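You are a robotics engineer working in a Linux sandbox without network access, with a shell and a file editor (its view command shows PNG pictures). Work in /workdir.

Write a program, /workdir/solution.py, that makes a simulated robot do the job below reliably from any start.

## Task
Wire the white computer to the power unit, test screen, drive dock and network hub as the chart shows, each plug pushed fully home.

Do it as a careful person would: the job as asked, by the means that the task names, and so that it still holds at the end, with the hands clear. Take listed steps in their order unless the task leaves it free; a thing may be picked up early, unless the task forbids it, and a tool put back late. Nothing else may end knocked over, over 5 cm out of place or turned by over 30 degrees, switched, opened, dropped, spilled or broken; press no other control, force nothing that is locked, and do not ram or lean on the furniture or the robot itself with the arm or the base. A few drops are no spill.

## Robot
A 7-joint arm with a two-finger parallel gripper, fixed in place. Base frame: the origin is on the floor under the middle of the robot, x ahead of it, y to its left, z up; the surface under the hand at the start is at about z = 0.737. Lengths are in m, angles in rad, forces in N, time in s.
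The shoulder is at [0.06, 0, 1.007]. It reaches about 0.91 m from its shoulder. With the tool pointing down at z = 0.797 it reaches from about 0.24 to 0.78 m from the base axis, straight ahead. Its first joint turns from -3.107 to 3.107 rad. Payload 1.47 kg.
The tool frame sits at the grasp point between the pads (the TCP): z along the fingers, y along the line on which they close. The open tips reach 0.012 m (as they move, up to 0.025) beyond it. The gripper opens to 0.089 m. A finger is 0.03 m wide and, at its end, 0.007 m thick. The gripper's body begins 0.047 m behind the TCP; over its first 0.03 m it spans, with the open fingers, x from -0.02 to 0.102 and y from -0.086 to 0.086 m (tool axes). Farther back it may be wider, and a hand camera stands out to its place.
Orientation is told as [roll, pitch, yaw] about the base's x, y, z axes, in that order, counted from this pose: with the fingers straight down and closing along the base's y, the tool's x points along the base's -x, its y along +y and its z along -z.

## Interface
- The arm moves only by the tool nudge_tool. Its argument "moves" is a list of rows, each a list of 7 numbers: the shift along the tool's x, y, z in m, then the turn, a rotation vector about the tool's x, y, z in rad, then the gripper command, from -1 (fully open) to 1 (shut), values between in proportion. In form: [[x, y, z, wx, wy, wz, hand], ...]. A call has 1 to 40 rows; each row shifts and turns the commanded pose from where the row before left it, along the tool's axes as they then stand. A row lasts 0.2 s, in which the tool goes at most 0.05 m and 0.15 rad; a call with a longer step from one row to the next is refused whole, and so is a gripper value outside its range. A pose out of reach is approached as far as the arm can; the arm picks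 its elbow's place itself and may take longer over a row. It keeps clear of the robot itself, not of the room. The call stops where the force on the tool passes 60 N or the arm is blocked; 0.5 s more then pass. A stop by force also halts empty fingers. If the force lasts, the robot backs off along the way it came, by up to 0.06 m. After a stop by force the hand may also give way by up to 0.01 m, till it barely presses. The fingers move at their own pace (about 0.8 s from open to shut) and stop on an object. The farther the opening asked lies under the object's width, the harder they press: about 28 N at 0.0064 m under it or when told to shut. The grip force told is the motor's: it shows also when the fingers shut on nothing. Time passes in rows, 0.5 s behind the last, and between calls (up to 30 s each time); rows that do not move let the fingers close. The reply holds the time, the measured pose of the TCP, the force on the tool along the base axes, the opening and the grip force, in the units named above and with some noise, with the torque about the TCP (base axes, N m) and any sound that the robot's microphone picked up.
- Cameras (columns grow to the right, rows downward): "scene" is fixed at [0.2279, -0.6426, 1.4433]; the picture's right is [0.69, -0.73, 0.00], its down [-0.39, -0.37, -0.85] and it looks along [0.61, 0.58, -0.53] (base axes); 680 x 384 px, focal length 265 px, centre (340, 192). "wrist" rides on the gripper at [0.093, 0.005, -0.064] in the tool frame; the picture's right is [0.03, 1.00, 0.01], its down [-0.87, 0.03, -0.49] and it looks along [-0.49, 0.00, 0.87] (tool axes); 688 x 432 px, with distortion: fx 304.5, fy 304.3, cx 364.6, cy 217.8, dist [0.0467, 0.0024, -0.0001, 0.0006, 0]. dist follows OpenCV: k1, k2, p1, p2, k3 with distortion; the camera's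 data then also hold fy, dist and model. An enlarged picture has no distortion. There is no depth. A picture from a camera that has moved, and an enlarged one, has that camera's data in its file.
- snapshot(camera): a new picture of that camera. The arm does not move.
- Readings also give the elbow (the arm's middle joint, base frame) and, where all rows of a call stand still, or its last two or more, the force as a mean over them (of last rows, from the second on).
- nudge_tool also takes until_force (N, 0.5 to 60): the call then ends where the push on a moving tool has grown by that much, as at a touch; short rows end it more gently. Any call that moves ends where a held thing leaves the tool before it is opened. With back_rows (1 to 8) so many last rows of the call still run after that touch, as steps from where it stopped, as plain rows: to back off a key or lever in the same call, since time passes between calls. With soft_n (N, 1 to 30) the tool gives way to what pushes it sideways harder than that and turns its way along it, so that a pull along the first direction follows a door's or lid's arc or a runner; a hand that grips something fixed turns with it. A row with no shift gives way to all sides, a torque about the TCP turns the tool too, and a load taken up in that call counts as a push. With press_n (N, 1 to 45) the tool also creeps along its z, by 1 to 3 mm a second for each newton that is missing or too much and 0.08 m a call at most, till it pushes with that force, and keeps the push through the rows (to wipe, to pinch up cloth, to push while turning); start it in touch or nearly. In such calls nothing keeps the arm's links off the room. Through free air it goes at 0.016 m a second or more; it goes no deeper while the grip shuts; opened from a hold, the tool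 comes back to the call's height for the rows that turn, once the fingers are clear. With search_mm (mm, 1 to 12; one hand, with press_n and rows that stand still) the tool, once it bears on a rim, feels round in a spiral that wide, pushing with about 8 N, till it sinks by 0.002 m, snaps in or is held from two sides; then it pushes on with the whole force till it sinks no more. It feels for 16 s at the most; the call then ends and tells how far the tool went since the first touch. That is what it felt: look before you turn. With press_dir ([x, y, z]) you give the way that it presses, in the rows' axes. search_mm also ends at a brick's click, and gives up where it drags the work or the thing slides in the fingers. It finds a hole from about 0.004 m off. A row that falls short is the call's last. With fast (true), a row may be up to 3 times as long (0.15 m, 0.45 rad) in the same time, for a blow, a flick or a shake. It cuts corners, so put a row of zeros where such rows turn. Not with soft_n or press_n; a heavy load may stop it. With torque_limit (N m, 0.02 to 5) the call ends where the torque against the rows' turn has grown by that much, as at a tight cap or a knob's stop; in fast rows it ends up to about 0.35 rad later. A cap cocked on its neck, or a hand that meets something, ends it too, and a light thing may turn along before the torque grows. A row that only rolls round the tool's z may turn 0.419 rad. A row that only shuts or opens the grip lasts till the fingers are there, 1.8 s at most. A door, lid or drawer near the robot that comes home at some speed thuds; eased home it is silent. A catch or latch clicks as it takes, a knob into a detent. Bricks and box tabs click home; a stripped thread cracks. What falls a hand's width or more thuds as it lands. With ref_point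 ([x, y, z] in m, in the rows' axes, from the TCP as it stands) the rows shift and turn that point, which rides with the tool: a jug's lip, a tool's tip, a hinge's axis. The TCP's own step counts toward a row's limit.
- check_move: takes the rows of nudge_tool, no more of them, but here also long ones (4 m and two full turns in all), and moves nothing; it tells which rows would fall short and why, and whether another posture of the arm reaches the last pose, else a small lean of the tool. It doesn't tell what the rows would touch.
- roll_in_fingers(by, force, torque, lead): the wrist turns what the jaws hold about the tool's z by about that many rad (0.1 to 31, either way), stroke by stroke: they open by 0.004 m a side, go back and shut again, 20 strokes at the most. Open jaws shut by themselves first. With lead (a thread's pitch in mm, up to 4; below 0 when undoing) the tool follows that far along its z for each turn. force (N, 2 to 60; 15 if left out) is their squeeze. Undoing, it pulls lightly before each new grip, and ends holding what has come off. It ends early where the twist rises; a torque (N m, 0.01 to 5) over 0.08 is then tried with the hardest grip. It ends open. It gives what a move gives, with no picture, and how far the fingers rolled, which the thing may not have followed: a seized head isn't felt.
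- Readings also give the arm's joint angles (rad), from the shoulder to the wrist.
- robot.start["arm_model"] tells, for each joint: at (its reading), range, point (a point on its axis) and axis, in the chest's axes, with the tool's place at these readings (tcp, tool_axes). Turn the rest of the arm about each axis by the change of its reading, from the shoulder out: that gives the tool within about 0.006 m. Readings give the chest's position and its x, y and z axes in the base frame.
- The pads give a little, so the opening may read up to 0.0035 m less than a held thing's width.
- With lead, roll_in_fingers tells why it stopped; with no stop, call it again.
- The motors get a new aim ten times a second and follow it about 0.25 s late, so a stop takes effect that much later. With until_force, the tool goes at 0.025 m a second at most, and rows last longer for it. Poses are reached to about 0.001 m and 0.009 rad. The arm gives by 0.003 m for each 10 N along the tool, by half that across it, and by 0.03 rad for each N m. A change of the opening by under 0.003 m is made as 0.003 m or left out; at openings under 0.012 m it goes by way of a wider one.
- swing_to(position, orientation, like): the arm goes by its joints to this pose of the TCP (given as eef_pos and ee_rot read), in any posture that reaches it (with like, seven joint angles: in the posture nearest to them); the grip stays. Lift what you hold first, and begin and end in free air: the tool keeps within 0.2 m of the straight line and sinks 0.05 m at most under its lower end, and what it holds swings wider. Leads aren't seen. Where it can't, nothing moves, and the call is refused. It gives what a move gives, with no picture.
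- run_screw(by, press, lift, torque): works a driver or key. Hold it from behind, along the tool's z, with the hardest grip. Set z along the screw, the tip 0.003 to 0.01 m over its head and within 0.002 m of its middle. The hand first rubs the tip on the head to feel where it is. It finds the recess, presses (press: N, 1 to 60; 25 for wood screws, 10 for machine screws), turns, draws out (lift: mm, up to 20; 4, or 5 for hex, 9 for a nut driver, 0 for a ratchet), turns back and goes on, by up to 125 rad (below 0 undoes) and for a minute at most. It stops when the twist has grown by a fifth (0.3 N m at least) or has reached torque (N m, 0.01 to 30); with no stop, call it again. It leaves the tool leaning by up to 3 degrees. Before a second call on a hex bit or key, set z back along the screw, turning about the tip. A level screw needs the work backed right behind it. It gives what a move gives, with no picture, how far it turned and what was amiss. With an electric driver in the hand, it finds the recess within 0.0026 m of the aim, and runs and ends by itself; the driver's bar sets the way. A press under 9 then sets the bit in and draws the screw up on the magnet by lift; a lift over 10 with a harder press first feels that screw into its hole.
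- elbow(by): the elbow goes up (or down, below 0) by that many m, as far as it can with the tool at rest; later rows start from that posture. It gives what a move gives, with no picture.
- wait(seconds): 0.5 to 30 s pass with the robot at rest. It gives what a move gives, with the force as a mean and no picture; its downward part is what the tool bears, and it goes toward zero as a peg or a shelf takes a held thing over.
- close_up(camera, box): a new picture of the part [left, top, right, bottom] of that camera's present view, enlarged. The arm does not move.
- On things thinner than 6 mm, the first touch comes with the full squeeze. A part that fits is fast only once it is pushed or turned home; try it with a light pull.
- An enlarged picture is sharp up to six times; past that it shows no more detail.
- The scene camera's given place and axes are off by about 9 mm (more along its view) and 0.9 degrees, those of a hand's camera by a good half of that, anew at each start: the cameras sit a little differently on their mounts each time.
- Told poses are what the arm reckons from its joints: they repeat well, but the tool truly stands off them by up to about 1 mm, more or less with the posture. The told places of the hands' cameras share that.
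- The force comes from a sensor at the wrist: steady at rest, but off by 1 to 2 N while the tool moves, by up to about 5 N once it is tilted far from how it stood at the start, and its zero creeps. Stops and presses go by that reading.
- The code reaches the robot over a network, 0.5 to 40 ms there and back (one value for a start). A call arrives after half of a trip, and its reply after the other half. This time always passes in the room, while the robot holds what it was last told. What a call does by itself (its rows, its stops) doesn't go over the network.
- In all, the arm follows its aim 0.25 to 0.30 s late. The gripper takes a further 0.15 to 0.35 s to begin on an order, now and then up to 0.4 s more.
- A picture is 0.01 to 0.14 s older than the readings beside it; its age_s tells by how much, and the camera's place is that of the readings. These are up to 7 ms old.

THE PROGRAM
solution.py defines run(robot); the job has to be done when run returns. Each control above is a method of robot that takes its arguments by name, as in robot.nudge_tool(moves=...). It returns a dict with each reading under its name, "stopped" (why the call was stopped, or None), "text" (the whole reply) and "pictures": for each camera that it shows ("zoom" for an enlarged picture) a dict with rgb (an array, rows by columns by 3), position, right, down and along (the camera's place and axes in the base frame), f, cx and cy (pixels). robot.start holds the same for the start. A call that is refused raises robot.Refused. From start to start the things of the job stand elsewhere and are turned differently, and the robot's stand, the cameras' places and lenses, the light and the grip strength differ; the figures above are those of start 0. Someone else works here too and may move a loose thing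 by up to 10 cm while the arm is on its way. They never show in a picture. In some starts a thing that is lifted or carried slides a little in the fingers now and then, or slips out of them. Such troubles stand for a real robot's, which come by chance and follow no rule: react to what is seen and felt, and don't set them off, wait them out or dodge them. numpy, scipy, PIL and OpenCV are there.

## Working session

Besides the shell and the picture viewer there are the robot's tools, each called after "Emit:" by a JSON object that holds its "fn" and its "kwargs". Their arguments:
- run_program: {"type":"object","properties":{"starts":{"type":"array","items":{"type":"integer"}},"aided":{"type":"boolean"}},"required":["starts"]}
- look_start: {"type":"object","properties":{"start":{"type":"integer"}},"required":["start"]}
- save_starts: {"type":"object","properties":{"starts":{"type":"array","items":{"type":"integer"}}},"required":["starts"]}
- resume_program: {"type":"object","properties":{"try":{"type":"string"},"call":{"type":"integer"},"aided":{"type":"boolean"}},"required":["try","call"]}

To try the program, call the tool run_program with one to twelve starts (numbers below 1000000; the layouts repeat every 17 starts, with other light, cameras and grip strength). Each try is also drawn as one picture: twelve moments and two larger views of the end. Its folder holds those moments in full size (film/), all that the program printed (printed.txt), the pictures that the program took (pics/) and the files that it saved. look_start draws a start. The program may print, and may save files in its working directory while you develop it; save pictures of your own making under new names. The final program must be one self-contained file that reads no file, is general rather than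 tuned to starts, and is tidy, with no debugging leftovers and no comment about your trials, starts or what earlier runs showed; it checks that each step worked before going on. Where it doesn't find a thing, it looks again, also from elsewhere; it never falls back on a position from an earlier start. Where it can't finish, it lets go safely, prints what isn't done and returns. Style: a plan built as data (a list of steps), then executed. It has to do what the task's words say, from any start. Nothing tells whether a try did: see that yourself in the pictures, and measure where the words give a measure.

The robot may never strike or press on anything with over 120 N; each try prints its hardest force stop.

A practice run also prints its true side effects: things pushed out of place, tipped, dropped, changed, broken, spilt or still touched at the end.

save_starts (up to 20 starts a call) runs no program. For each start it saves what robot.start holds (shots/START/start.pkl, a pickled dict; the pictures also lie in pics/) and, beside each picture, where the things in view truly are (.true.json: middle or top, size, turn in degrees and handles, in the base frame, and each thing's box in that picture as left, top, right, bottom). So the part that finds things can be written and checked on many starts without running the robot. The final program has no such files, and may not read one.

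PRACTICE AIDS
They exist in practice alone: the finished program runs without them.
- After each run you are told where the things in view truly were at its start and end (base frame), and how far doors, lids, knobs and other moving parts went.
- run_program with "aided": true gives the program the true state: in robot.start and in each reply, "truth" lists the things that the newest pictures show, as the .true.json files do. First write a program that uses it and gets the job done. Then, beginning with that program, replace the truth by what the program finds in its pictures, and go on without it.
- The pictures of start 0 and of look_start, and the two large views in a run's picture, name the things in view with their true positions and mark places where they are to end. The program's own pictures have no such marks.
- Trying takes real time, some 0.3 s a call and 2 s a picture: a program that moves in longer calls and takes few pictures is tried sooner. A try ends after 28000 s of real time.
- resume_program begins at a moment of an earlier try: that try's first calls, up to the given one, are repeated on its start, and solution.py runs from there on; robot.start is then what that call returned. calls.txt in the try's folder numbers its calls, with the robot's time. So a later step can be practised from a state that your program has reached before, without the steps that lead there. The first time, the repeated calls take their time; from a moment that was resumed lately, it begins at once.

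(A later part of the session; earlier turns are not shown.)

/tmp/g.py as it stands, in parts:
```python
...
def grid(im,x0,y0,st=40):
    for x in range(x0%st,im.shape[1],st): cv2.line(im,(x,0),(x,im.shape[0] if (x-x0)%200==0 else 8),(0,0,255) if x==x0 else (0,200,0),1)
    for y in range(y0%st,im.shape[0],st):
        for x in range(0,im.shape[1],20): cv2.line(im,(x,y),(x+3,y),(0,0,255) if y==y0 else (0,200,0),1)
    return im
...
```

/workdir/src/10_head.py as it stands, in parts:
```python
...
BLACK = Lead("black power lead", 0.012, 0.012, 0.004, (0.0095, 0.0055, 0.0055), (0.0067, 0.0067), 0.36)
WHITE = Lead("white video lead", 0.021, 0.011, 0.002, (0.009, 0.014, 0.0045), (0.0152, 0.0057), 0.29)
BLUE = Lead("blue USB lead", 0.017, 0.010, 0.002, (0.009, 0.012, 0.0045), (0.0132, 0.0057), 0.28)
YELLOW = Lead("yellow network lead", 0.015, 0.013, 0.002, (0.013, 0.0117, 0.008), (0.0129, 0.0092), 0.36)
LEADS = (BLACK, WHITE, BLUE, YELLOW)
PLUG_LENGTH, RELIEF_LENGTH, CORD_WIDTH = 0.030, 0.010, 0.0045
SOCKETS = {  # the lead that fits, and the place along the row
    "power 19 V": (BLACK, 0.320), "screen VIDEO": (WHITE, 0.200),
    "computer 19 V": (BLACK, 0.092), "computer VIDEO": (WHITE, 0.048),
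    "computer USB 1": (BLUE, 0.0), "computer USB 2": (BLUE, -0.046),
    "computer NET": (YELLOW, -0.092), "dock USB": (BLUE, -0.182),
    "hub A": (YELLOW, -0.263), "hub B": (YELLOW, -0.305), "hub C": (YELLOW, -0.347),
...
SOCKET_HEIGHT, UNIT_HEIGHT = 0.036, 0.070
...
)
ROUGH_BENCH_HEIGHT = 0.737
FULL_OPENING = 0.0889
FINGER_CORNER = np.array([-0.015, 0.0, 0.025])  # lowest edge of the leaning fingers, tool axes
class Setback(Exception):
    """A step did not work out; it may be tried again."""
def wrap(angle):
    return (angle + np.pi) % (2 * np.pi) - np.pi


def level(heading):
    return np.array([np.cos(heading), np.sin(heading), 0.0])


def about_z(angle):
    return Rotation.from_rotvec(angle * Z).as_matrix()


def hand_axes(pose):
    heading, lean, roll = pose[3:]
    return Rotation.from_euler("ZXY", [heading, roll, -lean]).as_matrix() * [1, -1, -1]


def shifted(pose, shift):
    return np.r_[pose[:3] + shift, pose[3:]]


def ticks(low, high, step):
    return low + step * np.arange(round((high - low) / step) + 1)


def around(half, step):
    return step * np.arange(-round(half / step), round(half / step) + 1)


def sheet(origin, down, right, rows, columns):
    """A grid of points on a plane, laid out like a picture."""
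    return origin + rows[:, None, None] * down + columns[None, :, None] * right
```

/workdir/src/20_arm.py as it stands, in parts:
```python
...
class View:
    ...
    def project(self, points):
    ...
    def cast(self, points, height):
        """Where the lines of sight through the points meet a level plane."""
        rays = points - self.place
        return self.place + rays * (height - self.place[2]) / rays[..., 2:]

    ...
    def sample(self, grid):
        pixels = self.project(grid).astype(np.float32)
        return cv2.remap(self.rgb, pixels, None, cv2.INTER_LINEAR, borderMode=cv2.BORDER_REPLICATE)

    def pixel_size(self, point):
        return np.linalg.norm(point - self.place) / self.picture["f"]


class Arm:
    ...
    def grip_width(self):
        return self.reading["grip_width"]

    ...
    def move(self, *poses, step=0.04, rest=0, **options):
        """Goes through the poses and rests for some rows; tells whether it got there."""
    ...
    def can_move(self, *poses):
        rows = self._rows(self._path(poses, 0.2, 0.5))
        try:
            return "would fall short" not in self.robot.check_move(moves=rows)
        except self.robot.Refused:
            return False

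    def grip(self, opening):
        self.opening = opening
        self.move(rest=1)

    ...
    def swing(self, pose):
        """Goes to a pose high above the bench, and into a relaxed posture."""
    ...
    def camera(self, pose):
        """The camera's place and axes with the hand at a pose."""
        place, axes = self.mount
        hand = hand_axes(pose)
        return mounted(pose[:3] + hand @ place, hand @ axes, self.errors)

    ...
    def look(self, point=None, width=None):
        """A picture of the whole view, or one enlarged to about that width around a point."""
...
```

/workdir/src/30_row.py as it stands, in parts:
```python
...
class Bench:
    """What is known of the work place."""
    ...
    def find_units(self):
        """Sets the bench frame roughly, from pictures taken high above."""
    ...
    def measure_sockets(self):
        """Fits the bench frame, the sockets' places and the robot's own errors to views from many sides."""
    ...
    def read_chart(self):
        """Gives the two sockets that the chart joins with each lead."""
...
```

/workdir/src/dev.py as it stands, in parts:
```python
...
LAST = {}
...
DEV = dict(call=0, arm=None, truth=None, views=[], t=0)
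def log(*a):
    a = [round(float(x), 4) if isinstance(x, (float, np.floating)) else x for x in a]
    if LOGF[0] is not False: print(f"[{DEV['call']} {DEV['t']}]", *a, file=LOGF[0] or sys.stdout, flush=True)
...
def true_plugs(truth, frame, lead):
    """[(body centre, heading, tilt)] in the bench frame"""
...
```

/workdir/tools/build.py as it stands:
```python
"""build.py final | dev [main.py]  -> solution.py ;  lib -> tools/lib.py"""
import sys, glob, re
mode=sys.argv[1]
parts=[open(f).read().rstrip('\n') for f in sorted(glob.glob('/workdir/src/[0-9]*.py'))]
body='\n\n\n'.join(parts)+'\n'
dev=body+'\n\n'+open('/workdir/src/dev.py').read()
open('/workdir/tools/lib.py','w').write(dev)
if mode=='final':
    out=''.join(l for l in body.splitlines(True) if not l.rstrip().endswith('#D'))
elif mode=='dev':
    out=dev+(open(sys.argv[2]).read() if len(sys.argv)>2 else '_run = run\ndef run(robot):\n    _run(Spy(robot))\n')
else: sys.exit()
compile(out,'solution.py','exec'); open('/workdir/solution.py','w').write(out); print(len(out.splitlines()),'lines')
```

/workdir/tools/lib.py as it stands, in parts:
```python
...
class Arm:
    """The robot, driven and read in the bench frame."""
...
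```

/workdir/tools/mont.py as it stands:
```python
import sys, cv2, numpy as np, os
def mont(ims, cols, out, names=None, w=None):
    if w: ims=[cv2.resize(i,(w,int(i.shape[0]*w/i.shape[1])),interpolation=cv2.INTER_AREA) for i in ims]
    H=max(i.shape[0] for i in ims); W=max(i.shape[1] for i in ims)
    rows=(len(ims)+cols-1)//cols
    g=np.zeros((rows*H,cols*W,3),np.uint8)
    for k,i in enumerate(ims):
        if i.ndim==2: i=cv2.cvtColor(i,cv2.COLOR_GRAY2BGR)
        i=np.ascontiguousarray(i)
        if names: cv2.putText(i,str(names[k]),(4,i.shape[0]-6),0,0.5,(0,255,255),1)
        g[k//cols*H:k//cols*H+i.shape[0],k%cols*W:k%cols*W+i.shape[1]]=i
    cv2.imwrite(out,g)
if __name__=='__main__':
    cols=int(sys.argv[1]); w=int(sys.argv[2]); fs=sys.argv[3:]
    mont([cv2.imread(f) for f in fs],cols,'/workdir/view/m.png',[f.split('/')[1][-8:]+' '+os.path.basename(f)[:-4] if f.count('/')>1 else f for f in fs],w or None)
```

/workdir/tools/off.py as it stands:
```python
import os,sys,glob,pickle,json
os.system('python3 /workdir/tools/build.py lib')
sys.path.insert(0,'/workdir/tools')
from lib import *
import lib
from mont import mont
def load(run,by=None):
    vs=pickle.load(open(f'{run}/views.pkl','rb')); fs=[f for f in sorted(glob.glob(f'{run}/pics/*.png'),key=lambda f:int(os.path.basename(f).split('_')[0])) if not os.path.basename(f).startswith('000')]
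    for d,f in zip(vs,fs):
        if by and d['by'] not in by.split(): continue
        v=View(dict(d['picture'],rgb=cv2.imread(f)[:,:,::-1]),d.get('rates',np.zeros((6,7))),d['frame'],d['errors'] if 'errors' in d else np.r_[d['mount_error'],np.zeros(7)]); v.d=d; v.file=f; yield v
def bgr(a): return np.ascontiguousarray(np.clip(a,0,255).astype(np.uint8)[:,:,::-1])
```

View /workdir/view/m.png

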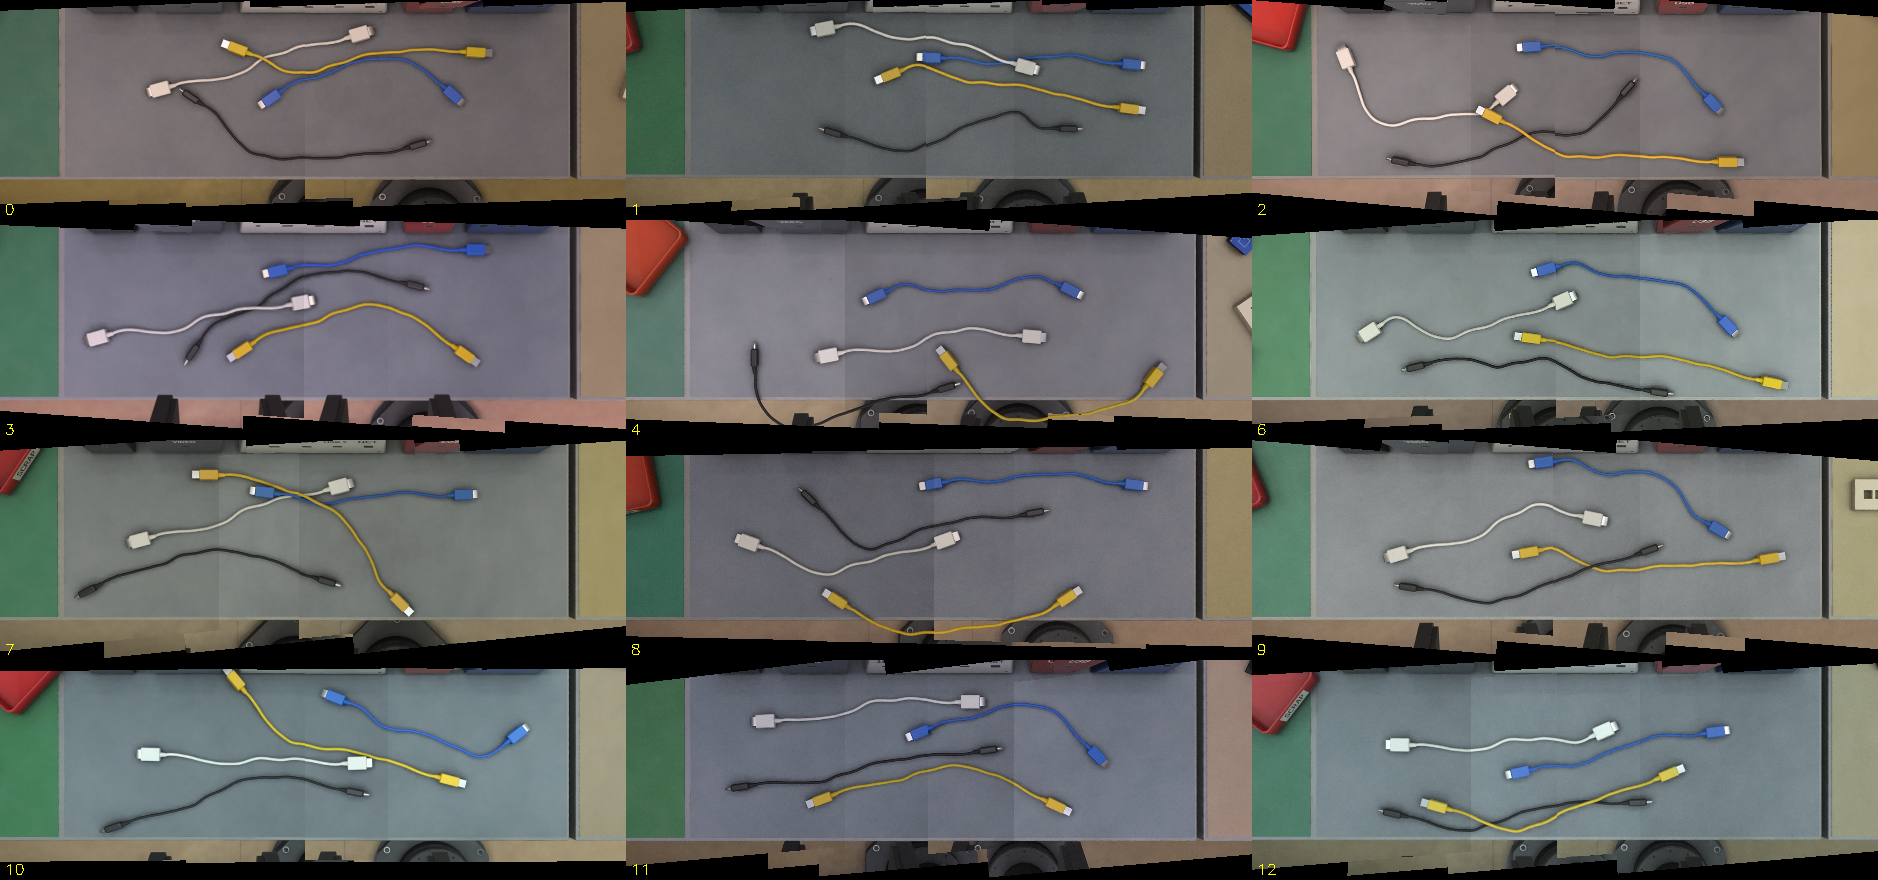

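```bash
cd /workdir && python3 - <<'E'
s=open('src/10_head.py').read()
s=s.replace("ROUGH_BENCH_HEIGHT = 0.737\n","BENCH_FRONT, BENCH_RIGHT, BENCH_LEFT = -0.268, -0.408, 0.400\nROUGH_BENCH_HEIGHT = 0.737\n")
open('src/10_head.py','w').write(s)
E
cat > src/40_leads.py <<'E'
def ramp(values, low, high):
    return np.clip((values - low) / (high - low), 0, 1)


def plug_axes(plug):
    """A plug's pose is [x, y, z, heading, pitch, roll] of its body's middle; its x runs to the tip."""
    heading, pitch, roll = plug[3:6]
    return Rotation.from_euler("ZYX", [heading, -pitch, roll]).as_matrix()


class TopView:
    """Where each lead's colour shows on the bench, from pictures taken at one place."""

    CELL, HEIGHT = 0.001, 0.005

    def __init__(self, *views):
        self.view = views[0]
        self.grid = sheet(self.HEIGHT * Z, X, Y, ticks(BENCH_FRONT, -0.002, self.CELL),
                          ticks(BENCH_RIGHT, BENCH_LEFT, self.CELL))
        self.seen = np.zeros(self.grid.shape[:2], bool)
        contrast = np.zeros(self.grid.shape, np.float32)
        for view in views:
            shown = view.shows(self.grid)
            if shown.any():
                colours = np.log(view.sample(self.grid) + 5)
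                colours[~shown] = np.median(colours[shown], axis=0)
                bench = ndimage.median_filter(colours[::4, ::4], size=(15, 25, 1))
                contrast[shown] = (colours - cv2.resize(bench, shown.shape[::-1]))[shown]
                self.seen |= shown
        red, green, blue = cv2.split(cv2.GaussianBlur(contrast, (0, 0), 0.6))
        tint, tone = (red + green) / 2 - blue, (red + green + blue) / 3
        self.tint, self.tone = tint, tone  #D
        grey = ramp(abs(tint), 0.35, 0.2)
        self.masks = {YELLOW: ramp(tint, 0.35, 0.7), BLUE: ramp(tint, -0.2, -0.45),
                      WHITE: ramp(tone, 0.12, 0.27) * grey, BLACK: ramp(tone, -0.3, -0.6) * grey}

    def cells(self, points):
        """Row and column at which points in space are seen."""
        cells = (self.view.cast(points, self.HEIGHT) - self.grid[0, 0])[..., :2] / self.CELL
        return np.moveaxis(cells, -1, 0)

    def shows(self, lead, points):
        return ndimage.map_coordinates(self.masks[lead], self.cells(points), order=1)

    def plugs(self, lead):
        """The poses of the lead's plugs: patches of a body's size with a cord behind and none ahead."""
        across, along = np.meshgrid(around(0.04, self.CELL), around(0.04, self.CELL))
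        headings = np.linspace(-np.pi, np.pi, 48, endpoint=False)
        end, side = PLUG_LENGTH / 2, lead.width / 2
        scores = []
        for heading in headings:
            ahead = along * np.cos(heading) + across * np.sin(heading)
            aside = abs(across * np.cos(heading) - along * np.sin(heading))
            body = abs(ahead) < end
            parts = ((0.8, body & (aside > CORD_WIDTH / 2) & (aside < side)), (0.2, body & (aside < CORD_WIDTH / 2)),
                     (-0.3, body & (aside > side + 0.002) & (aside < side + 0.006)),
                     (-0.3, (abs(abs(ahead) - end - 0.005) < 0.003) & (abs(aside - 0.008) < 0.003)),
                     (0.25, (abs(ahead + end + 0.011) < 0.009) & (aside < 0.002)),
                     (-0.25, (abs(ahead - end - 0.016) < 0.005) & (aside < 0.003)))
            kernel = np.float32(sum(weight * part / part.sum() for weight, part in parts))
            scores.append(cv2.filter2D(self.masks[lead], -1, kernel, borderType=cv2.BORDER_CONSTANT))
        score, best = np.max(scores, axis=0), np.argmax(scores, axis=0)
        found = []
        LAST['plugs'] = []  #D
        while len(found) < 3 and score.max() > 0.2:
            cell = np.unravel_index(score.argmax(), score.shape)
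            LAST['plugs'].append(score.max())  #D
            found.append(np.r_[self.view.cast(self.grid[cell], lead.height / 2), headings[best[cell]], 0.0, 0.0])
            score[np.linalg.norm(self.grid - self.grid[cell], axis=-1) < 0.028] = 0
        return found


def outline(view, lead, plug):
    """Points on the core of the rounded body that give its outline in a view, and the outward ways."""
    half = np.array([PLUG_LENGTH, lead.width, lead.height]) / 2 - lead.corner
    corners = half * np.array(list(itertools.product((-1, 1), repeat=3)))
    pixels = view.project(plug[:3] + corners @ plug_axes(plug).T)
    hull = cv2.convexHull(np.float32(pixels), returnPoints=False).ravel()
    points, normals = [], []
    for start, stop in zip(hull, np.roll(hull, -1)):
        run = pixels[stop] - pixels[start]
        count = int(np.linalg.norm(run) * view.pixel_size(plug[:3]) / 0.001)
        for share in (np.arange(count) + 0.5) / max(count, 1):
            point = corners[start] + share * (corners[stop] - corners[start])
            if point[0] > -half[0] or abs(point[1]) > 0.0045:  # the cord leaves at the back
                points.append(point)
                normals.append(np.array([run[1], -run[0]]) / np.linalg.norm(run))
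    return np.array(points), np.array(normals)


def fit_plug(views, lead, guess, spread):
    """Fits a plug's pose to its outlines; gives the pose and the share of the outline that agrees."""
    weights = {YELLOW: (0.3, 0.3, -0.6), BLUE: (-0.5, -0.5, 1.0), WHITE: (0.3, 0.3, 0.4), BLACK: (-0.35, -0.35, -0.3)}
    spread = np.r_[spread, 0.0002]
    state = prior = np.r_[guess, 0.0]  # the last entry is how much wider the plug looks than it is

    def rim(state, view, points, normals):
        places = state[:3] + points @ plug_axes(state).T
        scale = view.picture["f"] / ((places - view.place) @ view.axes[:, 2])
        return view.project(places) + normals * ((lead.corner + state[6]) * scale)[:, None], scale

    def misfit(state):
        errors = []
        for view, points, normals, found in edges:
            pixels, scale = rim(state, view, points, normals)
            errors.extend(((pixels - found) * normals).sum(-1) / scale / 0.0002)
        return np.r_[errors, (state - prior) / spread]

    for reach in (0.005, 0.003, 0.0015, 0.0008):
        edges, total = [], 0
        for view in views:
            points, normals = outline(view, lead, state)
            pixels, scale = rim(state, view, points, normals)
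            offsets = around(reach + 0.0004, 0.00005)
            lines = pixels[:, None] + normals[:, None] * np.outer(scale, offsets)[..., None]
            likeness = cv2.GaussianBlur(np.log(view.rgb + 12) @ np.float32(weights[lead]), (0, 0), 1.0)
            profiles = cv2.remap(likeness, np.float32(lines), None, cv2.INTER_LINEAR, borderMode=cv2.BORDER_REPLICATE)
            drop = -ndimage.gaussian_filter1d(profiles, 3, order=1) * 20 * (abs(offsets) < reach)
            best, clear = drop.argmax(-1), drop.max(-1) > 0.2
            edges.append((view, points[clear], normals[clear], lines[np.arange(len(lines)), best][clear]))
            total += len(points)
        state = least_squares(misfit, state, x_scale=spread, loss="cauchy", f_scale=reach / 0.0006).x
    LAST['edges'] = edges; LAST['rims'] = [rim(state, v, *outline(v, lead, state))[0] for v in views]; LAST['bias'] = state[6]  #D
    return state[:6], (abs(misfit(state)[:-7]) < 2).sum() / total
E
cat > /tmp/t7.py <<'E'
from off import *
import time
ims=[];names=[]
for s in (0,1,2,3,4,6,7,8,9,10,11,12):
    vs=[v for v in load(f'/workdir/runs/013_start{s}','run') if v.d['args']]; out=f'{s:2d}'
    for k,leads in ((0,(BLACK,WHITE)),(2,(BLUE,YELLOW))):
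        t=time.time(); T=TopView(*vs[k:k+2]); t1=time.time()-t
        im=sum(T.masks[l][...,None]*c for l,c in zip(LEADS,([255,0,0],[255,255,255],[0,80,255],[255,255,0]))); im=bgr(im)
        for l in leads:
            t=time.time(); P=T.plugs(l); t2=time.time()-t; out+=f' | {np.round(LAST["plugs"],2)}'
            c=tuple(T.cells(P[0][:3]).round().astype(int)); out+=f' {T.tint[c]:.2f} {T.tone[c]:.2f}'
            for p in P[:2]:
                cv2.arrowedLine(im,T.cells(p[:3])[::-1].astype(int).tolist(),T.cells(p[:3]+.04*level(p[3]))[::-1].astype(int).tolist(),(0,255,0),1)
        if k==0: ims.append(im[::-1,::-1]); names.append(s)
    print(out)
print(t1,t2)
mont(ims,3,'/workdir/view/m.png',names,w=640)
E
tools/py /tmp/t7.py
```

```text
 0 | [1.18 0.87 0.67] 0.06 -0.68 | [1.2  1.19 0.45] 0.10 0.64 | [1.23 1.23 0.52] -0.62 0.04 | [1.23 1.21 0.6 ] 1.41 0.07
 1 | [1.17 1.02 0.68] 0.07 -0.54 | [1.22 1.14 0.47] 0.09 0.66 | [1.24 1.2  0.55] -0.58 0.14 | [1.24 1.24 0.63] 0.95 0.27
 2 | [1.18 1.15 0.65] 0.04 -0.54 | [1.16 1.14 0.55] 0.08 0.53 | [1.23 1.2  0.52] -0.68 -0.08 | [1.24 1.23 0.6 ] 1.16 0.10
 3 | [1.2  0.99 0.74] 0.06 -0.74 | [1.19 1.19 0.45] 0.10 0.59 | [1.25 1.24 0.54] -0.76 -0.03 | [1.22 1.22 0.6 ] 1.37 0.01
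 4 | [1.24 1.11 0.73] 0.05 -0.62 | [1.16 1.13 0.4 ] 0.08 0.48 | [1.23 1.21 0.55] -0.61 -0.13 | [1.23 1.21 0.61] 0.99 0.09
 6 | [1.23 1.22 0.7 ] 0.06 -0.63 | [1.14 1.09 0.4 ] 0.09 0.42 | [1.24 1.24 0.56] -0.63 -0.12 | [1.25 1.2  0.58] 1.23 -0.02
 7 | [1.21 1.21 0.7 ] 0.02 -0.57 | [1.2  1.18 0.43] 0.08 0.57 | [1.24 1.21 0.52] -0.63 -0.11 | [1.23 1.23 0.59] 0.84 0.14
 8 | [1.11 1.1  0.64] 0.11 -0.38 | [1.15 1.13 0.44] 0.12 0.58 | [1.22 1.21 0.54] -0.51 0.02 | [1.21 1.19 0.63] 1.13 0.12
 9 | [1.23 1.2  0.67] 0.05 -0.69 | [1.15 1.13 0.4 ] 0.09 0.42 | [1.23 1.23 0.52] -0.47 -0.04 | [1.22 1.2  0.58] 1.08 -0.04
10 | [1.14 1.03 0.66] 0.02 -0.58 | [1.21 1.2  0.44] 0.09 0.61 | [1.24 1.23 0.53] -0.57 0.06 | [1.23 1.22 0.58] 1.02 0.23
11 | [1.22 1.21 0.69] 0.06 -0.63 | [1.22 1.13 0.44] 0.11 0.57 | [1.25 1.24 0.52] -0.57 -0.02 | [1.23 1.22 0.58] 1.05 0.08
12 | [1.18 1.17 0.66] 0.06 -0.56 | [1.2  1.18 0.44] 0.09 0.60 | [1.23 1.22 0.52] -0.58 -0.03 | [1.23 1.22 0.59] 0.89 0.25
0.2319016456604004 0.4154677391052246
```

View /workdir/view/m.png

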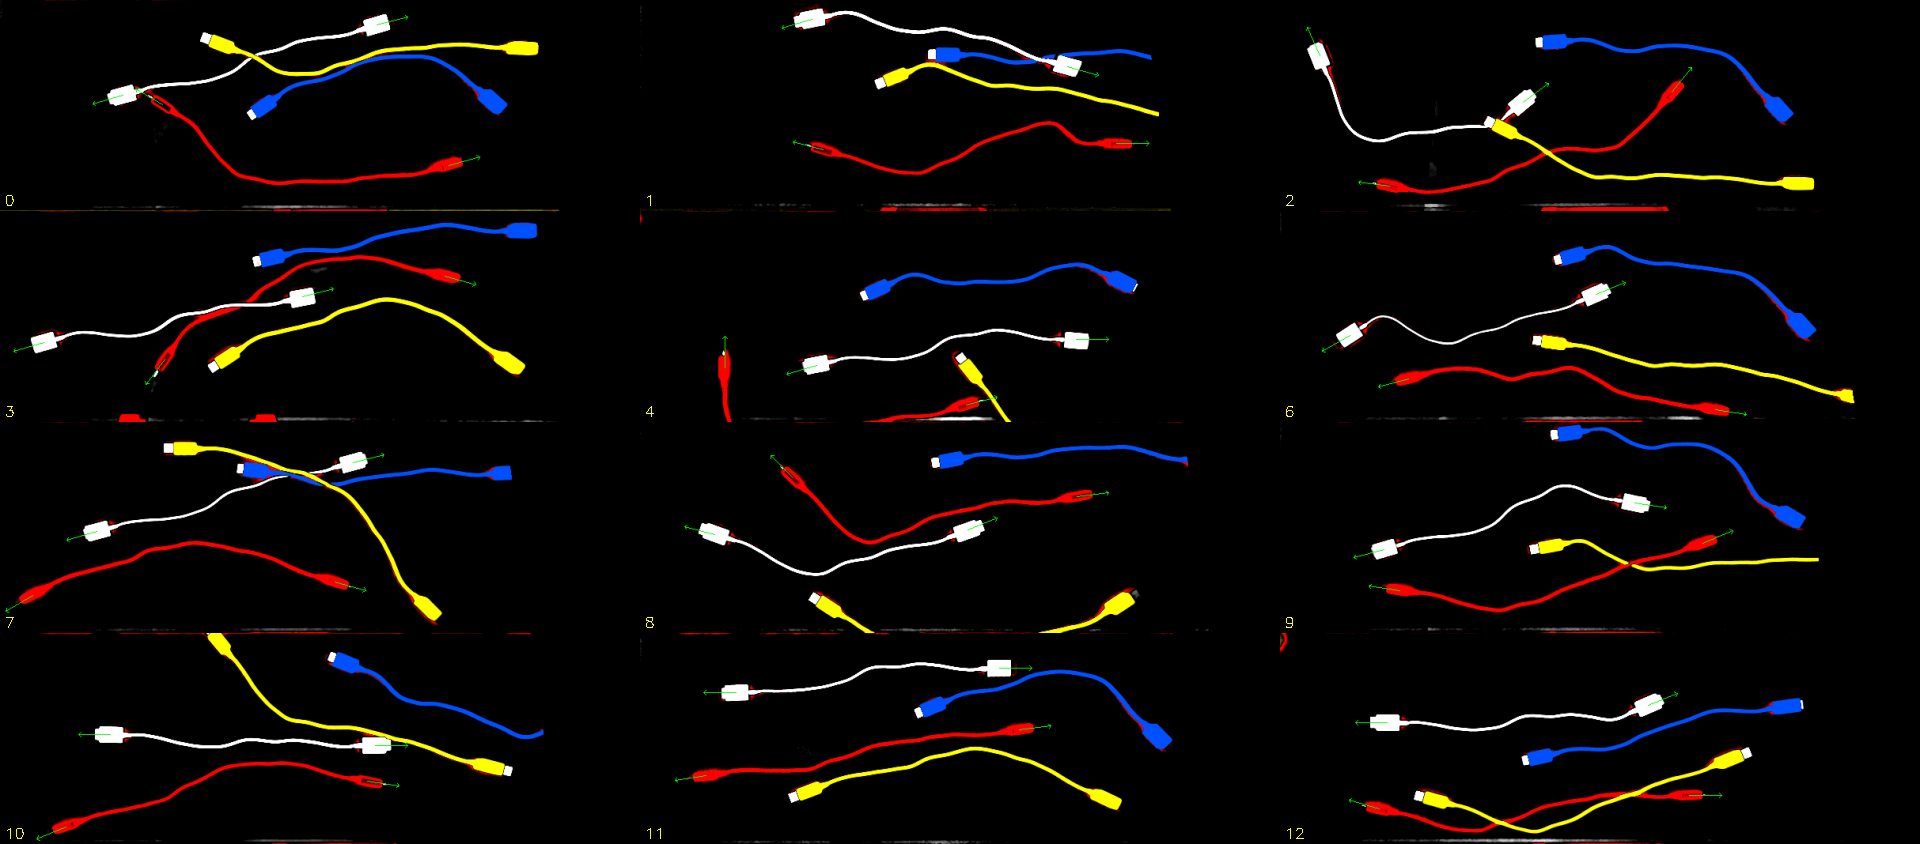

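```bash
cd /workdir && python3 - <<'E'
s=open('src/10_head.py').read()
s=s.replace("-0.268, -0.408, 0.400","-0.260, -0.404, 0.396")
s=s.replace('''BENCH_FRONT, BENCH_RIGHT''','''KEEP_OUT = (  # low and high corners of where the hand must not go
    ((0.0, -0.368, 0.0), (0.10, 0.357, UNIT_HEIGHT)),  # the units
    ((0.050, 0.135, 0.0), (0.09, 0.265, 0.150)),  # the screen's panel
    ((0.043, -0.220, 0.0), (0.065, -0.144, 0.125)),  # the drive in the dock
    ((0.11, -1.0, 0.0), (1.0, 1.0, 0.20)), ((0.16, -1.0, 0.0), (1.0, 1.0, 0.32)),  # things behind
    ((-0.27, 0.46, 0.0), (1.0, 1.0, 0.19)), ((-0.27, -1.0, 0.0), (1.0, -0.46, 0.19)),  # next benches
)
BENCH_FRONT, BENCH_RIGHT''',1)
open('src/10_head.py','w').write(s)
s=open('src/40_leads.py').read()
s=s.replace('''BLACK: ramp(tone, -0.3, -0.6) * grey}
''','''
                      BLACK: ndimage.grey_closing(ramp(tone, -0.3, -0.6), 5) * grey * (tone < 0.1)}
''').replace("* grey, \n","* grey,\n")
s=s.replace('''            parts = ((0.8, body & (aside > CORD_WIDTH / 2) & (aside < side)), (0.2, body & (aside < CORD_WIDTH / 2)),''','''            parts = ((0.8, body & (aside > 0.0038) & (aside < side)), (0.2, body & (aside < 0.0038)),''')
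s=s.replace("while len(found) < 3 and score.max() > 0.2:","while len(found) < 5 and score.max() > 0.55:")
s=s.replace('''        return found

''','''        return found

    def others(self, lead):
        """Where the other leads lie, less the thin shadows along this one."""
        own = ndimage.maximum_filter(self.masks[lead], 7) > 0.5
        masks = [(self.masks[other] > 0.6) & ~(own & (other == BLACK)) for other in LEADS if other != lead]
        labels, count = ndimage.label(ndimage.binary_opening(np.any(masks, axis=0), np.ones((2, 2))))
        return (np.bincount(labels.ravel()) > 40)[labels] & (labels > 0)

    def cord(self, lead, start, stop=None):
        """Points 1 cm apart along the lead's cord from start to stop, or as far as it can be followed."""
        own = self.masks[lead][::2, ::2]
        covered = ndimage.maximum_filter(self.others(lead) | ~self.seen, 5, mode="constant", cval=1)[::2, ::2]
        cost = np.minimum(1 + 40 * (1 - ndimage.uniform_filter(own, 2)) ** 2, np.where(covered, 5, 41)).ravel()
        index = np.arange(own.size).reshape(own.shape)
        steps = ((index[1:], index[:-1], 1), (index[:, 1:], index[:, :-1], 1),
                 (index[1:, 1:], index[:-1, :-1], 1.4), (index[1:, :-1], index[:-1, 1:], 1.4))
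        graph = sum(sparse.csr_matrix((length * (cost[one] + cost[other]).ravel(), (one.ravel(), other.ravel())),
                                      shape=(own.size, own.size)) for one, other, length in steps)
        places = self.grid[::2, ::2].reshape(-1, 3)

        def nearest(point):
            return np.linalg.norm(places - self.view.cast(point, self.HEIGHT), axis=1).argmin()

        distance, previous = dijkstra(graph, directed=False, indices=nearest(start), return_predecessors=True)
        if stop is None:
            path = [np.argmax(distance * (own.ravel() > 0.8) * (distance < 3 * lead.cord / self.CELL))]
        else:
            path = [nearest(stop)]
        while previous[path[-1]] >= 0:
            path.append(previous[path[-1]])
        line = ndimage.gaussian_filter1d(places[path[::-1]], 2, axis=0, mode="nearest")
        run = np.r_[0, np.linalg.norm(np.diff(line, axis=0), axis=1).cumsum()]
        line = np.transpose([np.interp(ticks(0, run[-1], 0.01), run, values) for values in line.T])
        return self.view.cast(line, CORD_WIDTH / 2)

''',1)
open('src/40_leads.py','w').write(s)
E
cat > src/50_hand.py <<'E'
def hand_surface(opening):
    """Points on boxes around the fingers, knuckles, gripper body, camera and wrist, in tool axes."""
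    half = opening / 2
    boxes = (((-0.015, half, -0.005), (0.015, half + 0.008, 0.025)),
             ((-0.015, half, -0.030), (0.015, half + 0.022, -0.005)),
             ((-0.020, 0.0, -0.080), (0.020, half + 0.047, -0.030)),
             ((-0.038, 0.0, -0.190), (0.038, 0.065, -0.075)),
             ((0.020, 0.0, -0.110), (0.115, 0.05, -0.047)),
             ((-0.060, 0.0, -0.300), (0.060, 0.06, -0.190)))
    points = np.concatenate([list(itertools.product(*np.linspace(low, high, 4).T)) for low, high in boxes])
    return np.r_[points, points * [1, -1, 1]]


def finger_sweep(width, opening):
    """Points that the fingertips pass through as they close on a thing of that width, in tool axes."""
    sides = ticks(width / 2 + 0.002, opening / 2 + 0.008, 0.001)
    return np.array(list(itertools.product(around(0.016, 0.002), np.r_[sides, -sides], ticks(0.009, 0.025, 0.002))))


def pinch_pose(corner, heading, lean):
    """The hand pose that puts the fingers' lowest edge at a place."""
    pose = np.r_[corner, heading, lean, 0.0]
    return shifted(pose, -hand_axes(pose) @ FINGER_CORNER)


def grasp_pose(plug, lead, lean):
    """The hand pose that takes a plug by its sides, with the fingers short of the body's front."""
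    ahead = PLUG_LENGTH / 2 - 0.003 - 0.03 * np.cos(lean - plug[4])
    corner = plug[:3] + plug_axes(plug)[:, 0] * min(ahead, -0.002) - (lead.height / 2 - 0.001) * Z
    corner[2] = max(corner[2], 0.001)
    return pinch_pose(corner, plug[3], lean)


class Hold:
    """How a plug sits in the fingers."""

    def __init__(self, pose, plug):
        self.offset = hand_axes(pose).T @ (plug[:3] - pose[:3])
        self.lean = pose[4] - plug[4]  # of the hand, when the plug is level

    def plug(self, pose):
        return np.r_[pose[:3] + hand_axes(pose) @ self.offset, pose[3], pose[4] - self.lean, pose[5]]

    def pose(self, place, heading=0.0):
        """The hand pose that holds the plug level with its middle at a place."""
        pose = np.r_[place, heading, self.lean, 0.0]
        return shifted(pose, -hand_axes(pose) @ self.offset)


def trail(line, shifts):
    """Where a chain of points comes to lie when its first is drawn along each of the shifts."""
    links = np.linalg.norm(np.diff(line, axis=0), axis=1)
    chains = np.repeat(line[:, None], len(shifts), axis=1)
    for _ in range(20):
        chains[0] += shifts / 20
        for leader, follower, link in zip(chains, chains[1:], links):
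            gap = leader - follower
            follower += gap * np.maximum(0, 1 - link / (np.linalg.norm(gap, axis=1, keepdims=True) + 1e-9))
    return chains
E
cat > src/60_wire.py <<'E'
CARRY_HEIGHT = 0.062
SEAT = -PLUG_LENGTH / 2 * X  # a plug's middle from its socket, when it is home


class Wirer:
    """Takes up the leads and plugs them in."""

    def __init__(self, bench):
        self.bench = bench
        self.arm = bench.arm

    def clearance(self, poses, opening):
        """The least distance of the hand from the units and the plugs in them, over some poses."""
        boxes = list(KEEP_OUT)
        for name in self.bench.plugged:
            lead, socket = SOCKETS[name][0], self.bench.sockets[name]
            half = np.array([0.0, lead.width, lead.height]) / 2
            boxes.append((socket - half - (PLUG_LENGTH + RELIEF_LENGTH) * X, socket + half))
        low, high = np.moveaxis(boxes, 1, 0)
        surface = hand_surface(opening)
        points = np.concatenate([pose[:3] + surface @ hand_axes(pose).T for pose in poses])[:, None]
        return np.maximum(low - points, points - high).max(-1).min()

    def rise(self, y=0.0):
        """Takes the empty hand up to where it sees the whole bench."""
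        arm = self.arm
        if arm.aim[2] < 0.12:
            arm.move(np.r_[arm.aim[:2], 0.12, arm.aim[3:]], step=0.03)
        if arm.aim[2] < 0.26:
            arm.move(np.r_[-0.17, arm.aim[1].clip(-0.25, 0.25), 0.28, arm.aim[3], 0.2, 0.0])
        pose = np.array([-0.2, y, 0.45, 0.0, 0.38, 0.0])
        right = arm.camera(pose)[1][:, 0]
        pose[3] = -np.arctan2(right[0], -right[1])
        arm.move(pose)
        arm.swing(pose)

    def survey(self, y):
        self.rise(y)
        return TopView(*[self.arm.look(np.array([-0.13, side, 0.0]), 0.62) for side in (-0.2, 0.2)])

    def loose_plugs(self, top, lead):
        taken = [self.bench.sockets[name] for name in self.bench.plugged if SOCKETS[name][0] == lead]
        plugs = [plug for plug in top.plugs(lead)
                 if all(np.linalg.norm(top.view.cast(socket + SEAT, plug[2]) - plug[:3]) > 0.02 for socket in taken)]
        log('loose', np.round(LAST['plugs'], 2), [p[[0, 1, 3]].round(3) for p in plugs])  #D
        return plugs[:2 - len(taken)]

    def inspect(self, lead, plug):
        """Looks at a loose plug from both sides; gives its pose and the top views around it."""
        arm = self.arm
        across = 0.07 * level(plug[3] + np.pi / 2)
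        middle = np.array([min(plug[0], -0.02 - abs(across[0])), plug[1].clip(-0.3, 0.27), 0.235])
        views = []
        for eye in (middle + across, middle - across):
            pose = np.r_[eye, 0.0, np.clip(0.5 + (plug[0] - eye[0]) / eye[2], 0.2, 0.6), 0.0]
            arm.move(shifted(pose, eye - arm.camera(pose)[0]), rest=2)
            views.append(arm.look(plug[:3], 0.15))
        lying, _ = fit_plug(views, lead, plug, [0.004, 0.004, 0.002, 0.15, 0.02, 0.02])
        plug, share = fit_plug(views, lead, lying, [0.002, 0.002, 0.002, 0.1, 0.1, 0.1])
        log('inspect', plug, share, LAST['bias'], versus(lead, plug))  #D
        if share < 0.35:
            raise Setback("the plug was not made out from close by")
        return plug, [TopView(view) for view in views]

    @staticmethod
    def crowding(tops, masks, points):
        """How many of the points lie in another lead in every view."""
        return np.all([ndimage.map_coordinates(mask, top.cells(points), order=0)
                       for top, mask in zip(tops, masks)], axis=0).sum()

    def grasps(self, lead, plug, tops):
        """The hand poses and openings with which a plug can be taken, best first."""
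        masks = [top.others(lead) for top in tops]
        for top, mask in zip(tops, masks):  # its own shiny tip is no other lead
            tip = top.view.cast(plug[:3] + (PLUG_LENGTH + lead.tip[0]) / 2 * plug_axes(plug)[:, 0], top.HEIGHT)
            mask &= np.linalg.norm(top.grid - tip, axis=-1) > 0.01
        face = sheet(plug[:3] + lead.height / 2 * Z, *plug_axes(plug).T[:2],
                     around(PLUG_LENGTH / 2 - 0.002, 0.001), around(lead.width / 2 - 0.002, 0.001))
        if max(self.crowding([top], [mask], face) for top, mask in zip(tops, masks)) > 15:
            log('covered')  #D
            return []
        found = []
        for lean, spare in itertools.product((0.8, 0.95, 0.65, 1.05, 0.45, 0.2), (0.012, 0.006)):
            pose, opening = grasp_pose(plug, lead, lean), lead.width + spare
            sweep = pose[:3] + finger_sweep(lead.width, opening) @ hand_axes(pose).T
            if self.clearance([pose], opening) > 0.003 and not self.crowding(tops, masks, sweep[sweep[:, 2] < 0.009]):
                found.append((pose, opening))
        return found

    @staticmethod
    def turned(start, stop):
        """Poses from one to another; a wide turn is made with the hand near upright, to spare the wrist."""
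        if abs(stop[3] - start[3]) < 0.7:
            return [stop]
        between = [start + share * (stop - start) for share in (0.15, 0.85)]
        return [np.r_[pose[:4], min(pose[4], 0.35), 0.0] for pose in between] + [stop]

    def route(self, grasp, opening, goal):
        """Ways to a grasp and on from it to a goal that the arm can follow, or None."""
        above = np.r_[grasp[:2], 0.11, grasp[3:]]
        lifted = shifted(grasp, (CARRY_HEIGHT - 0.006) * Z)
        over = np.r_[min(goal[0], -0.075), goal[1], lifted[2], goal[3:]]
        if self.clearance([above, lifted], opening) < 0.003:
            return None
        for approach in (self.turned(self.arm.aim, above), [above]):
            for carry in (self.turned(lifted, over), [over]):
                if (self.clearance(carry, opening) > 0.003
                        and self.arm.can_move(*approach, grasp, lifted, *carry, goal)):
                    return approach, [lifted, *carry]
        return None

    def take(self, lead, plug, grasp, opening, approach):
        """Grips a plug after a last look at it."""
        arm = self.arm
        arm.opening = opening
        if not arm.move(*approach, shifted(grasp, 0.035 * Z), rest=2):
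            raise Setback("the plug could not be reached")
        seen, share = fit_plug([arm.look(plug[:3], 0.1)], lead, plug, [0.002, 0.002, 1e-4, 0.05, 0.005, 0.005])
        log('hover', (seen - plug).round(4), share)  #D
        if share < 0.25 or np.linalg.norm((seen - plug)[:3]) > 0.003:
            raise Setback("the plug is no longer where it was")
        arm.aim = arm.pose()
        if not arm.move(grasp, step=0.005, until_force=6, rest=1):
            raise Setback("the fingers met something beside the plug")
        arm.grip(0.0)
        if abs(arm.grip_width() - lead.width + 0.0005) > 0.0015:
            raise Setback("the plug is not gripped by its sides")
        return self.regard(lead, Hold(arm.pose(), plug))

    def regard(self, lead, hold):
        """Looks how the plug sits in the fingers."""
        arm = self.arm
        plug = hold.plug(arm.pose())
        view = arm.look(plug[:3], 0.1)
        seen, share = fit_plug([view], lead, plug, [0.002, 0.002, 1e-4, 0.03, 0.005, 0.005])
        log('regard', (about_z(-plug[3]) @ (seen - plug)[:3] * 1000).round(1), (seen - plug)[3:], share, versus(lead, seen))  #D
        return Hold(arm.pose(), seen)

    def push(self, lead, hold, socket):
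        """Pushes the held plug into a socket, giving way sideways; tells whether it went home."""
        arm = self.arm
        home = hold.pose(socket + SEAT)
        arm.aim = arm.pose()
        arm.move(shifted(home, -(lead.tip[0] + 0.002) * X), step=0.004, rest=2)
        idle = arm.force()
        give, stride = np.zeros(3), 0.005
        for _ in range(24):
            arm.move(shifted(arm.aim, stride * X + give), step=0.002, rest=2)
            force = arm.force() - idle
            gap = (socket + SEAT - hold.plug(arm.pose())[:3])[0]
            log('push', ((hold.plug(arm.pose())[:3] - socket - SEAT) * 1000).round(1), force.round(1), arm.reading.get("heard"))  #D
            if "snap" in arm.reading["text"] or -force[0] > 48 or (-force[0] > 11 and gap > lead.tip[0] - 0.001):
                break
            give, stride = 0.00015 * force * (Y + Z), 0.003
        pose = arm.pose()
        arm.move(np.r_[pose[0] + 0.001, pose[1:3], arm.aim[3:]], step=0.005, rest=2)
        return gap < 0.003

    def let_go(self, width):
        arm = self.arm
        arm.grip(width + 0.009)
        arm.move(shifted(arm.aim, 0.025 * (Z - hand_axes(arm.aim)[:, 2])), step=0.01)

    def plug_in(self, lead, hold, carry, name):
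        arm, socket = self.arm, self.bench.sockets[name]
        ready = hold.pose(socket + SEAT - (lead.tip[0] + 0.012) * X)
        if not arm.move(*carry, np.r_[ready[:2], carry[-1][2] - 0.015, ready[3:]], ready, step=0.02, rest=2):
            raise Setback("the plug could not be carried to its socket")
        if arm.grip_width() < lead.width - 0.0025:
            raise Setback("the plug slipped out of the fingers")
        hold = self.regard(lead, hold)
        for offset in (0.0, 0.0015, -0.0015, 0.003, -0.003):
            if self.push(lead, hold, socket + offset * Z):
                break
            arm.move(ready, step=0.005, rest=2)
        else:
            raise Setback("the plug did not go in")
        self.let_go(lead.width)
        self.bench.plugged.add(name)
        arm.move(rest=1)
        plug = np.r_[socket + SEAT, 0, 0, 0]
        seen, share = fit_plug([arm.look(plug[:3], 0.1)], lead, plug, [0.004, 0.0005, 1e-4, 0.03, 0.005, 0.005])
        log('SEATED', name, ((seen - plug)[:3] * 1000).round(1), share, versus(lead, plug))  #D

    def draw_out(self, lead, top, plugs):
        raise Setback("no plug can be taken")

    def advance(self, lead, names, y):
        """Plugs in one end of a lead, or moves the lead so that this can be done."""
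        top = self.survey(y)
        free = [name for name in names if name not in self.bench.plugged]
        plugs = sorted(self.loose_plugs(top, lead), key=lambda plug: -plug[1])
        pairs = sorted(zip(plugs, free), key=lambda pair: -abs(SOCKETS[pair[1]][1]))
        for plug, name in pairs:
            side = 0.8 if name == names[0] else -0.8
            plug[3] = wrap(plug[3] - side) + side
            if max(self.clearance([grasp_pose(plug, lead, lean)], lead.width + 0.006) for lean in (0.2, 0.8, 1.05)) < 0:
                log('no room', name)  #D
                continue
            plug, tops = self.inspect(lead, plug)
            grasps = self.grasps(lead, plug, tops)
            log('grasps', name, [(float(g[4]), round(o, 3)) for g, o in grasps][:4])  #D
            for grasp, opening in grasps:
                route = self.route(grasp, opening, Hold(grasp, plug).pose(self.bench.sockets[name] + 0.008 * X))
                if route and self.clearance([Hold(grasp, plug).pose(self.bench.sockets[name] + SEAT)], opening) > 0.002:
                    hold = self.take(lead, plug, grasp, opening, route[0])
                    self.plug_in(lead, hold, route[1], name)
                    return
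        self.draw_out(lead, top, plugs)

    def connect(self, lead):
        names = self.bench.chart[lead]
        middle = np.sign(SOCKETS[names[0]][1] + SOCKETS[names[1]][1]) * 0.1
        for attempt in range(3):
            try:
                self.advance(lead, names, middle)
            except Setback as setback:
                log('SETBACK', lead.name, setback)  #D
                self.let_go(lead.width)
            if self.bench.plugged.issuperset(names):
                return
        raise Setback("not both plugs are in")
E
cat > src/70_plan.py <<'E'
def run(robot):
    bench = Bench(Arm(robot))
    wirer = Wirer(bench)
    bench.find_units()
    bench.measure_sockets()
    bench.chart = bench.read_chart()
    for lead in LEADS:
        try:
            wirer.connect(lead)
        except Setback as setback:
            print(lead.name, setback)
    wirer.survey(0.0)
E
cat >> src/dev.py <<'E'
def versus(lead, plug, truth=None, frame=None):
    """truth minus estimate, in the plug's heading frame (mm), heading (deg), tilt"""
    c = true_plugs(truth or DEV['truth'], DEV['bench'].arm.frame if frame is None else frame, lead)
    if not c: return ''
    p, h, t = min(c, key=lambda x: np.linalg.norm(x[0] - plug[:3]))
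    d = about_z(-plug[3]) @ (p - plug[:3]) - (lead.tip[0] - RELIEF_LENGTH) / 2 * X
    return f'TRUE{(d * 1000).round(1)} {np.degrees(wrap(2 * (h - plug[3])) / 2):.0f} {t}'
E
python3 tools/build.py dev
```

```text
995 lines
```

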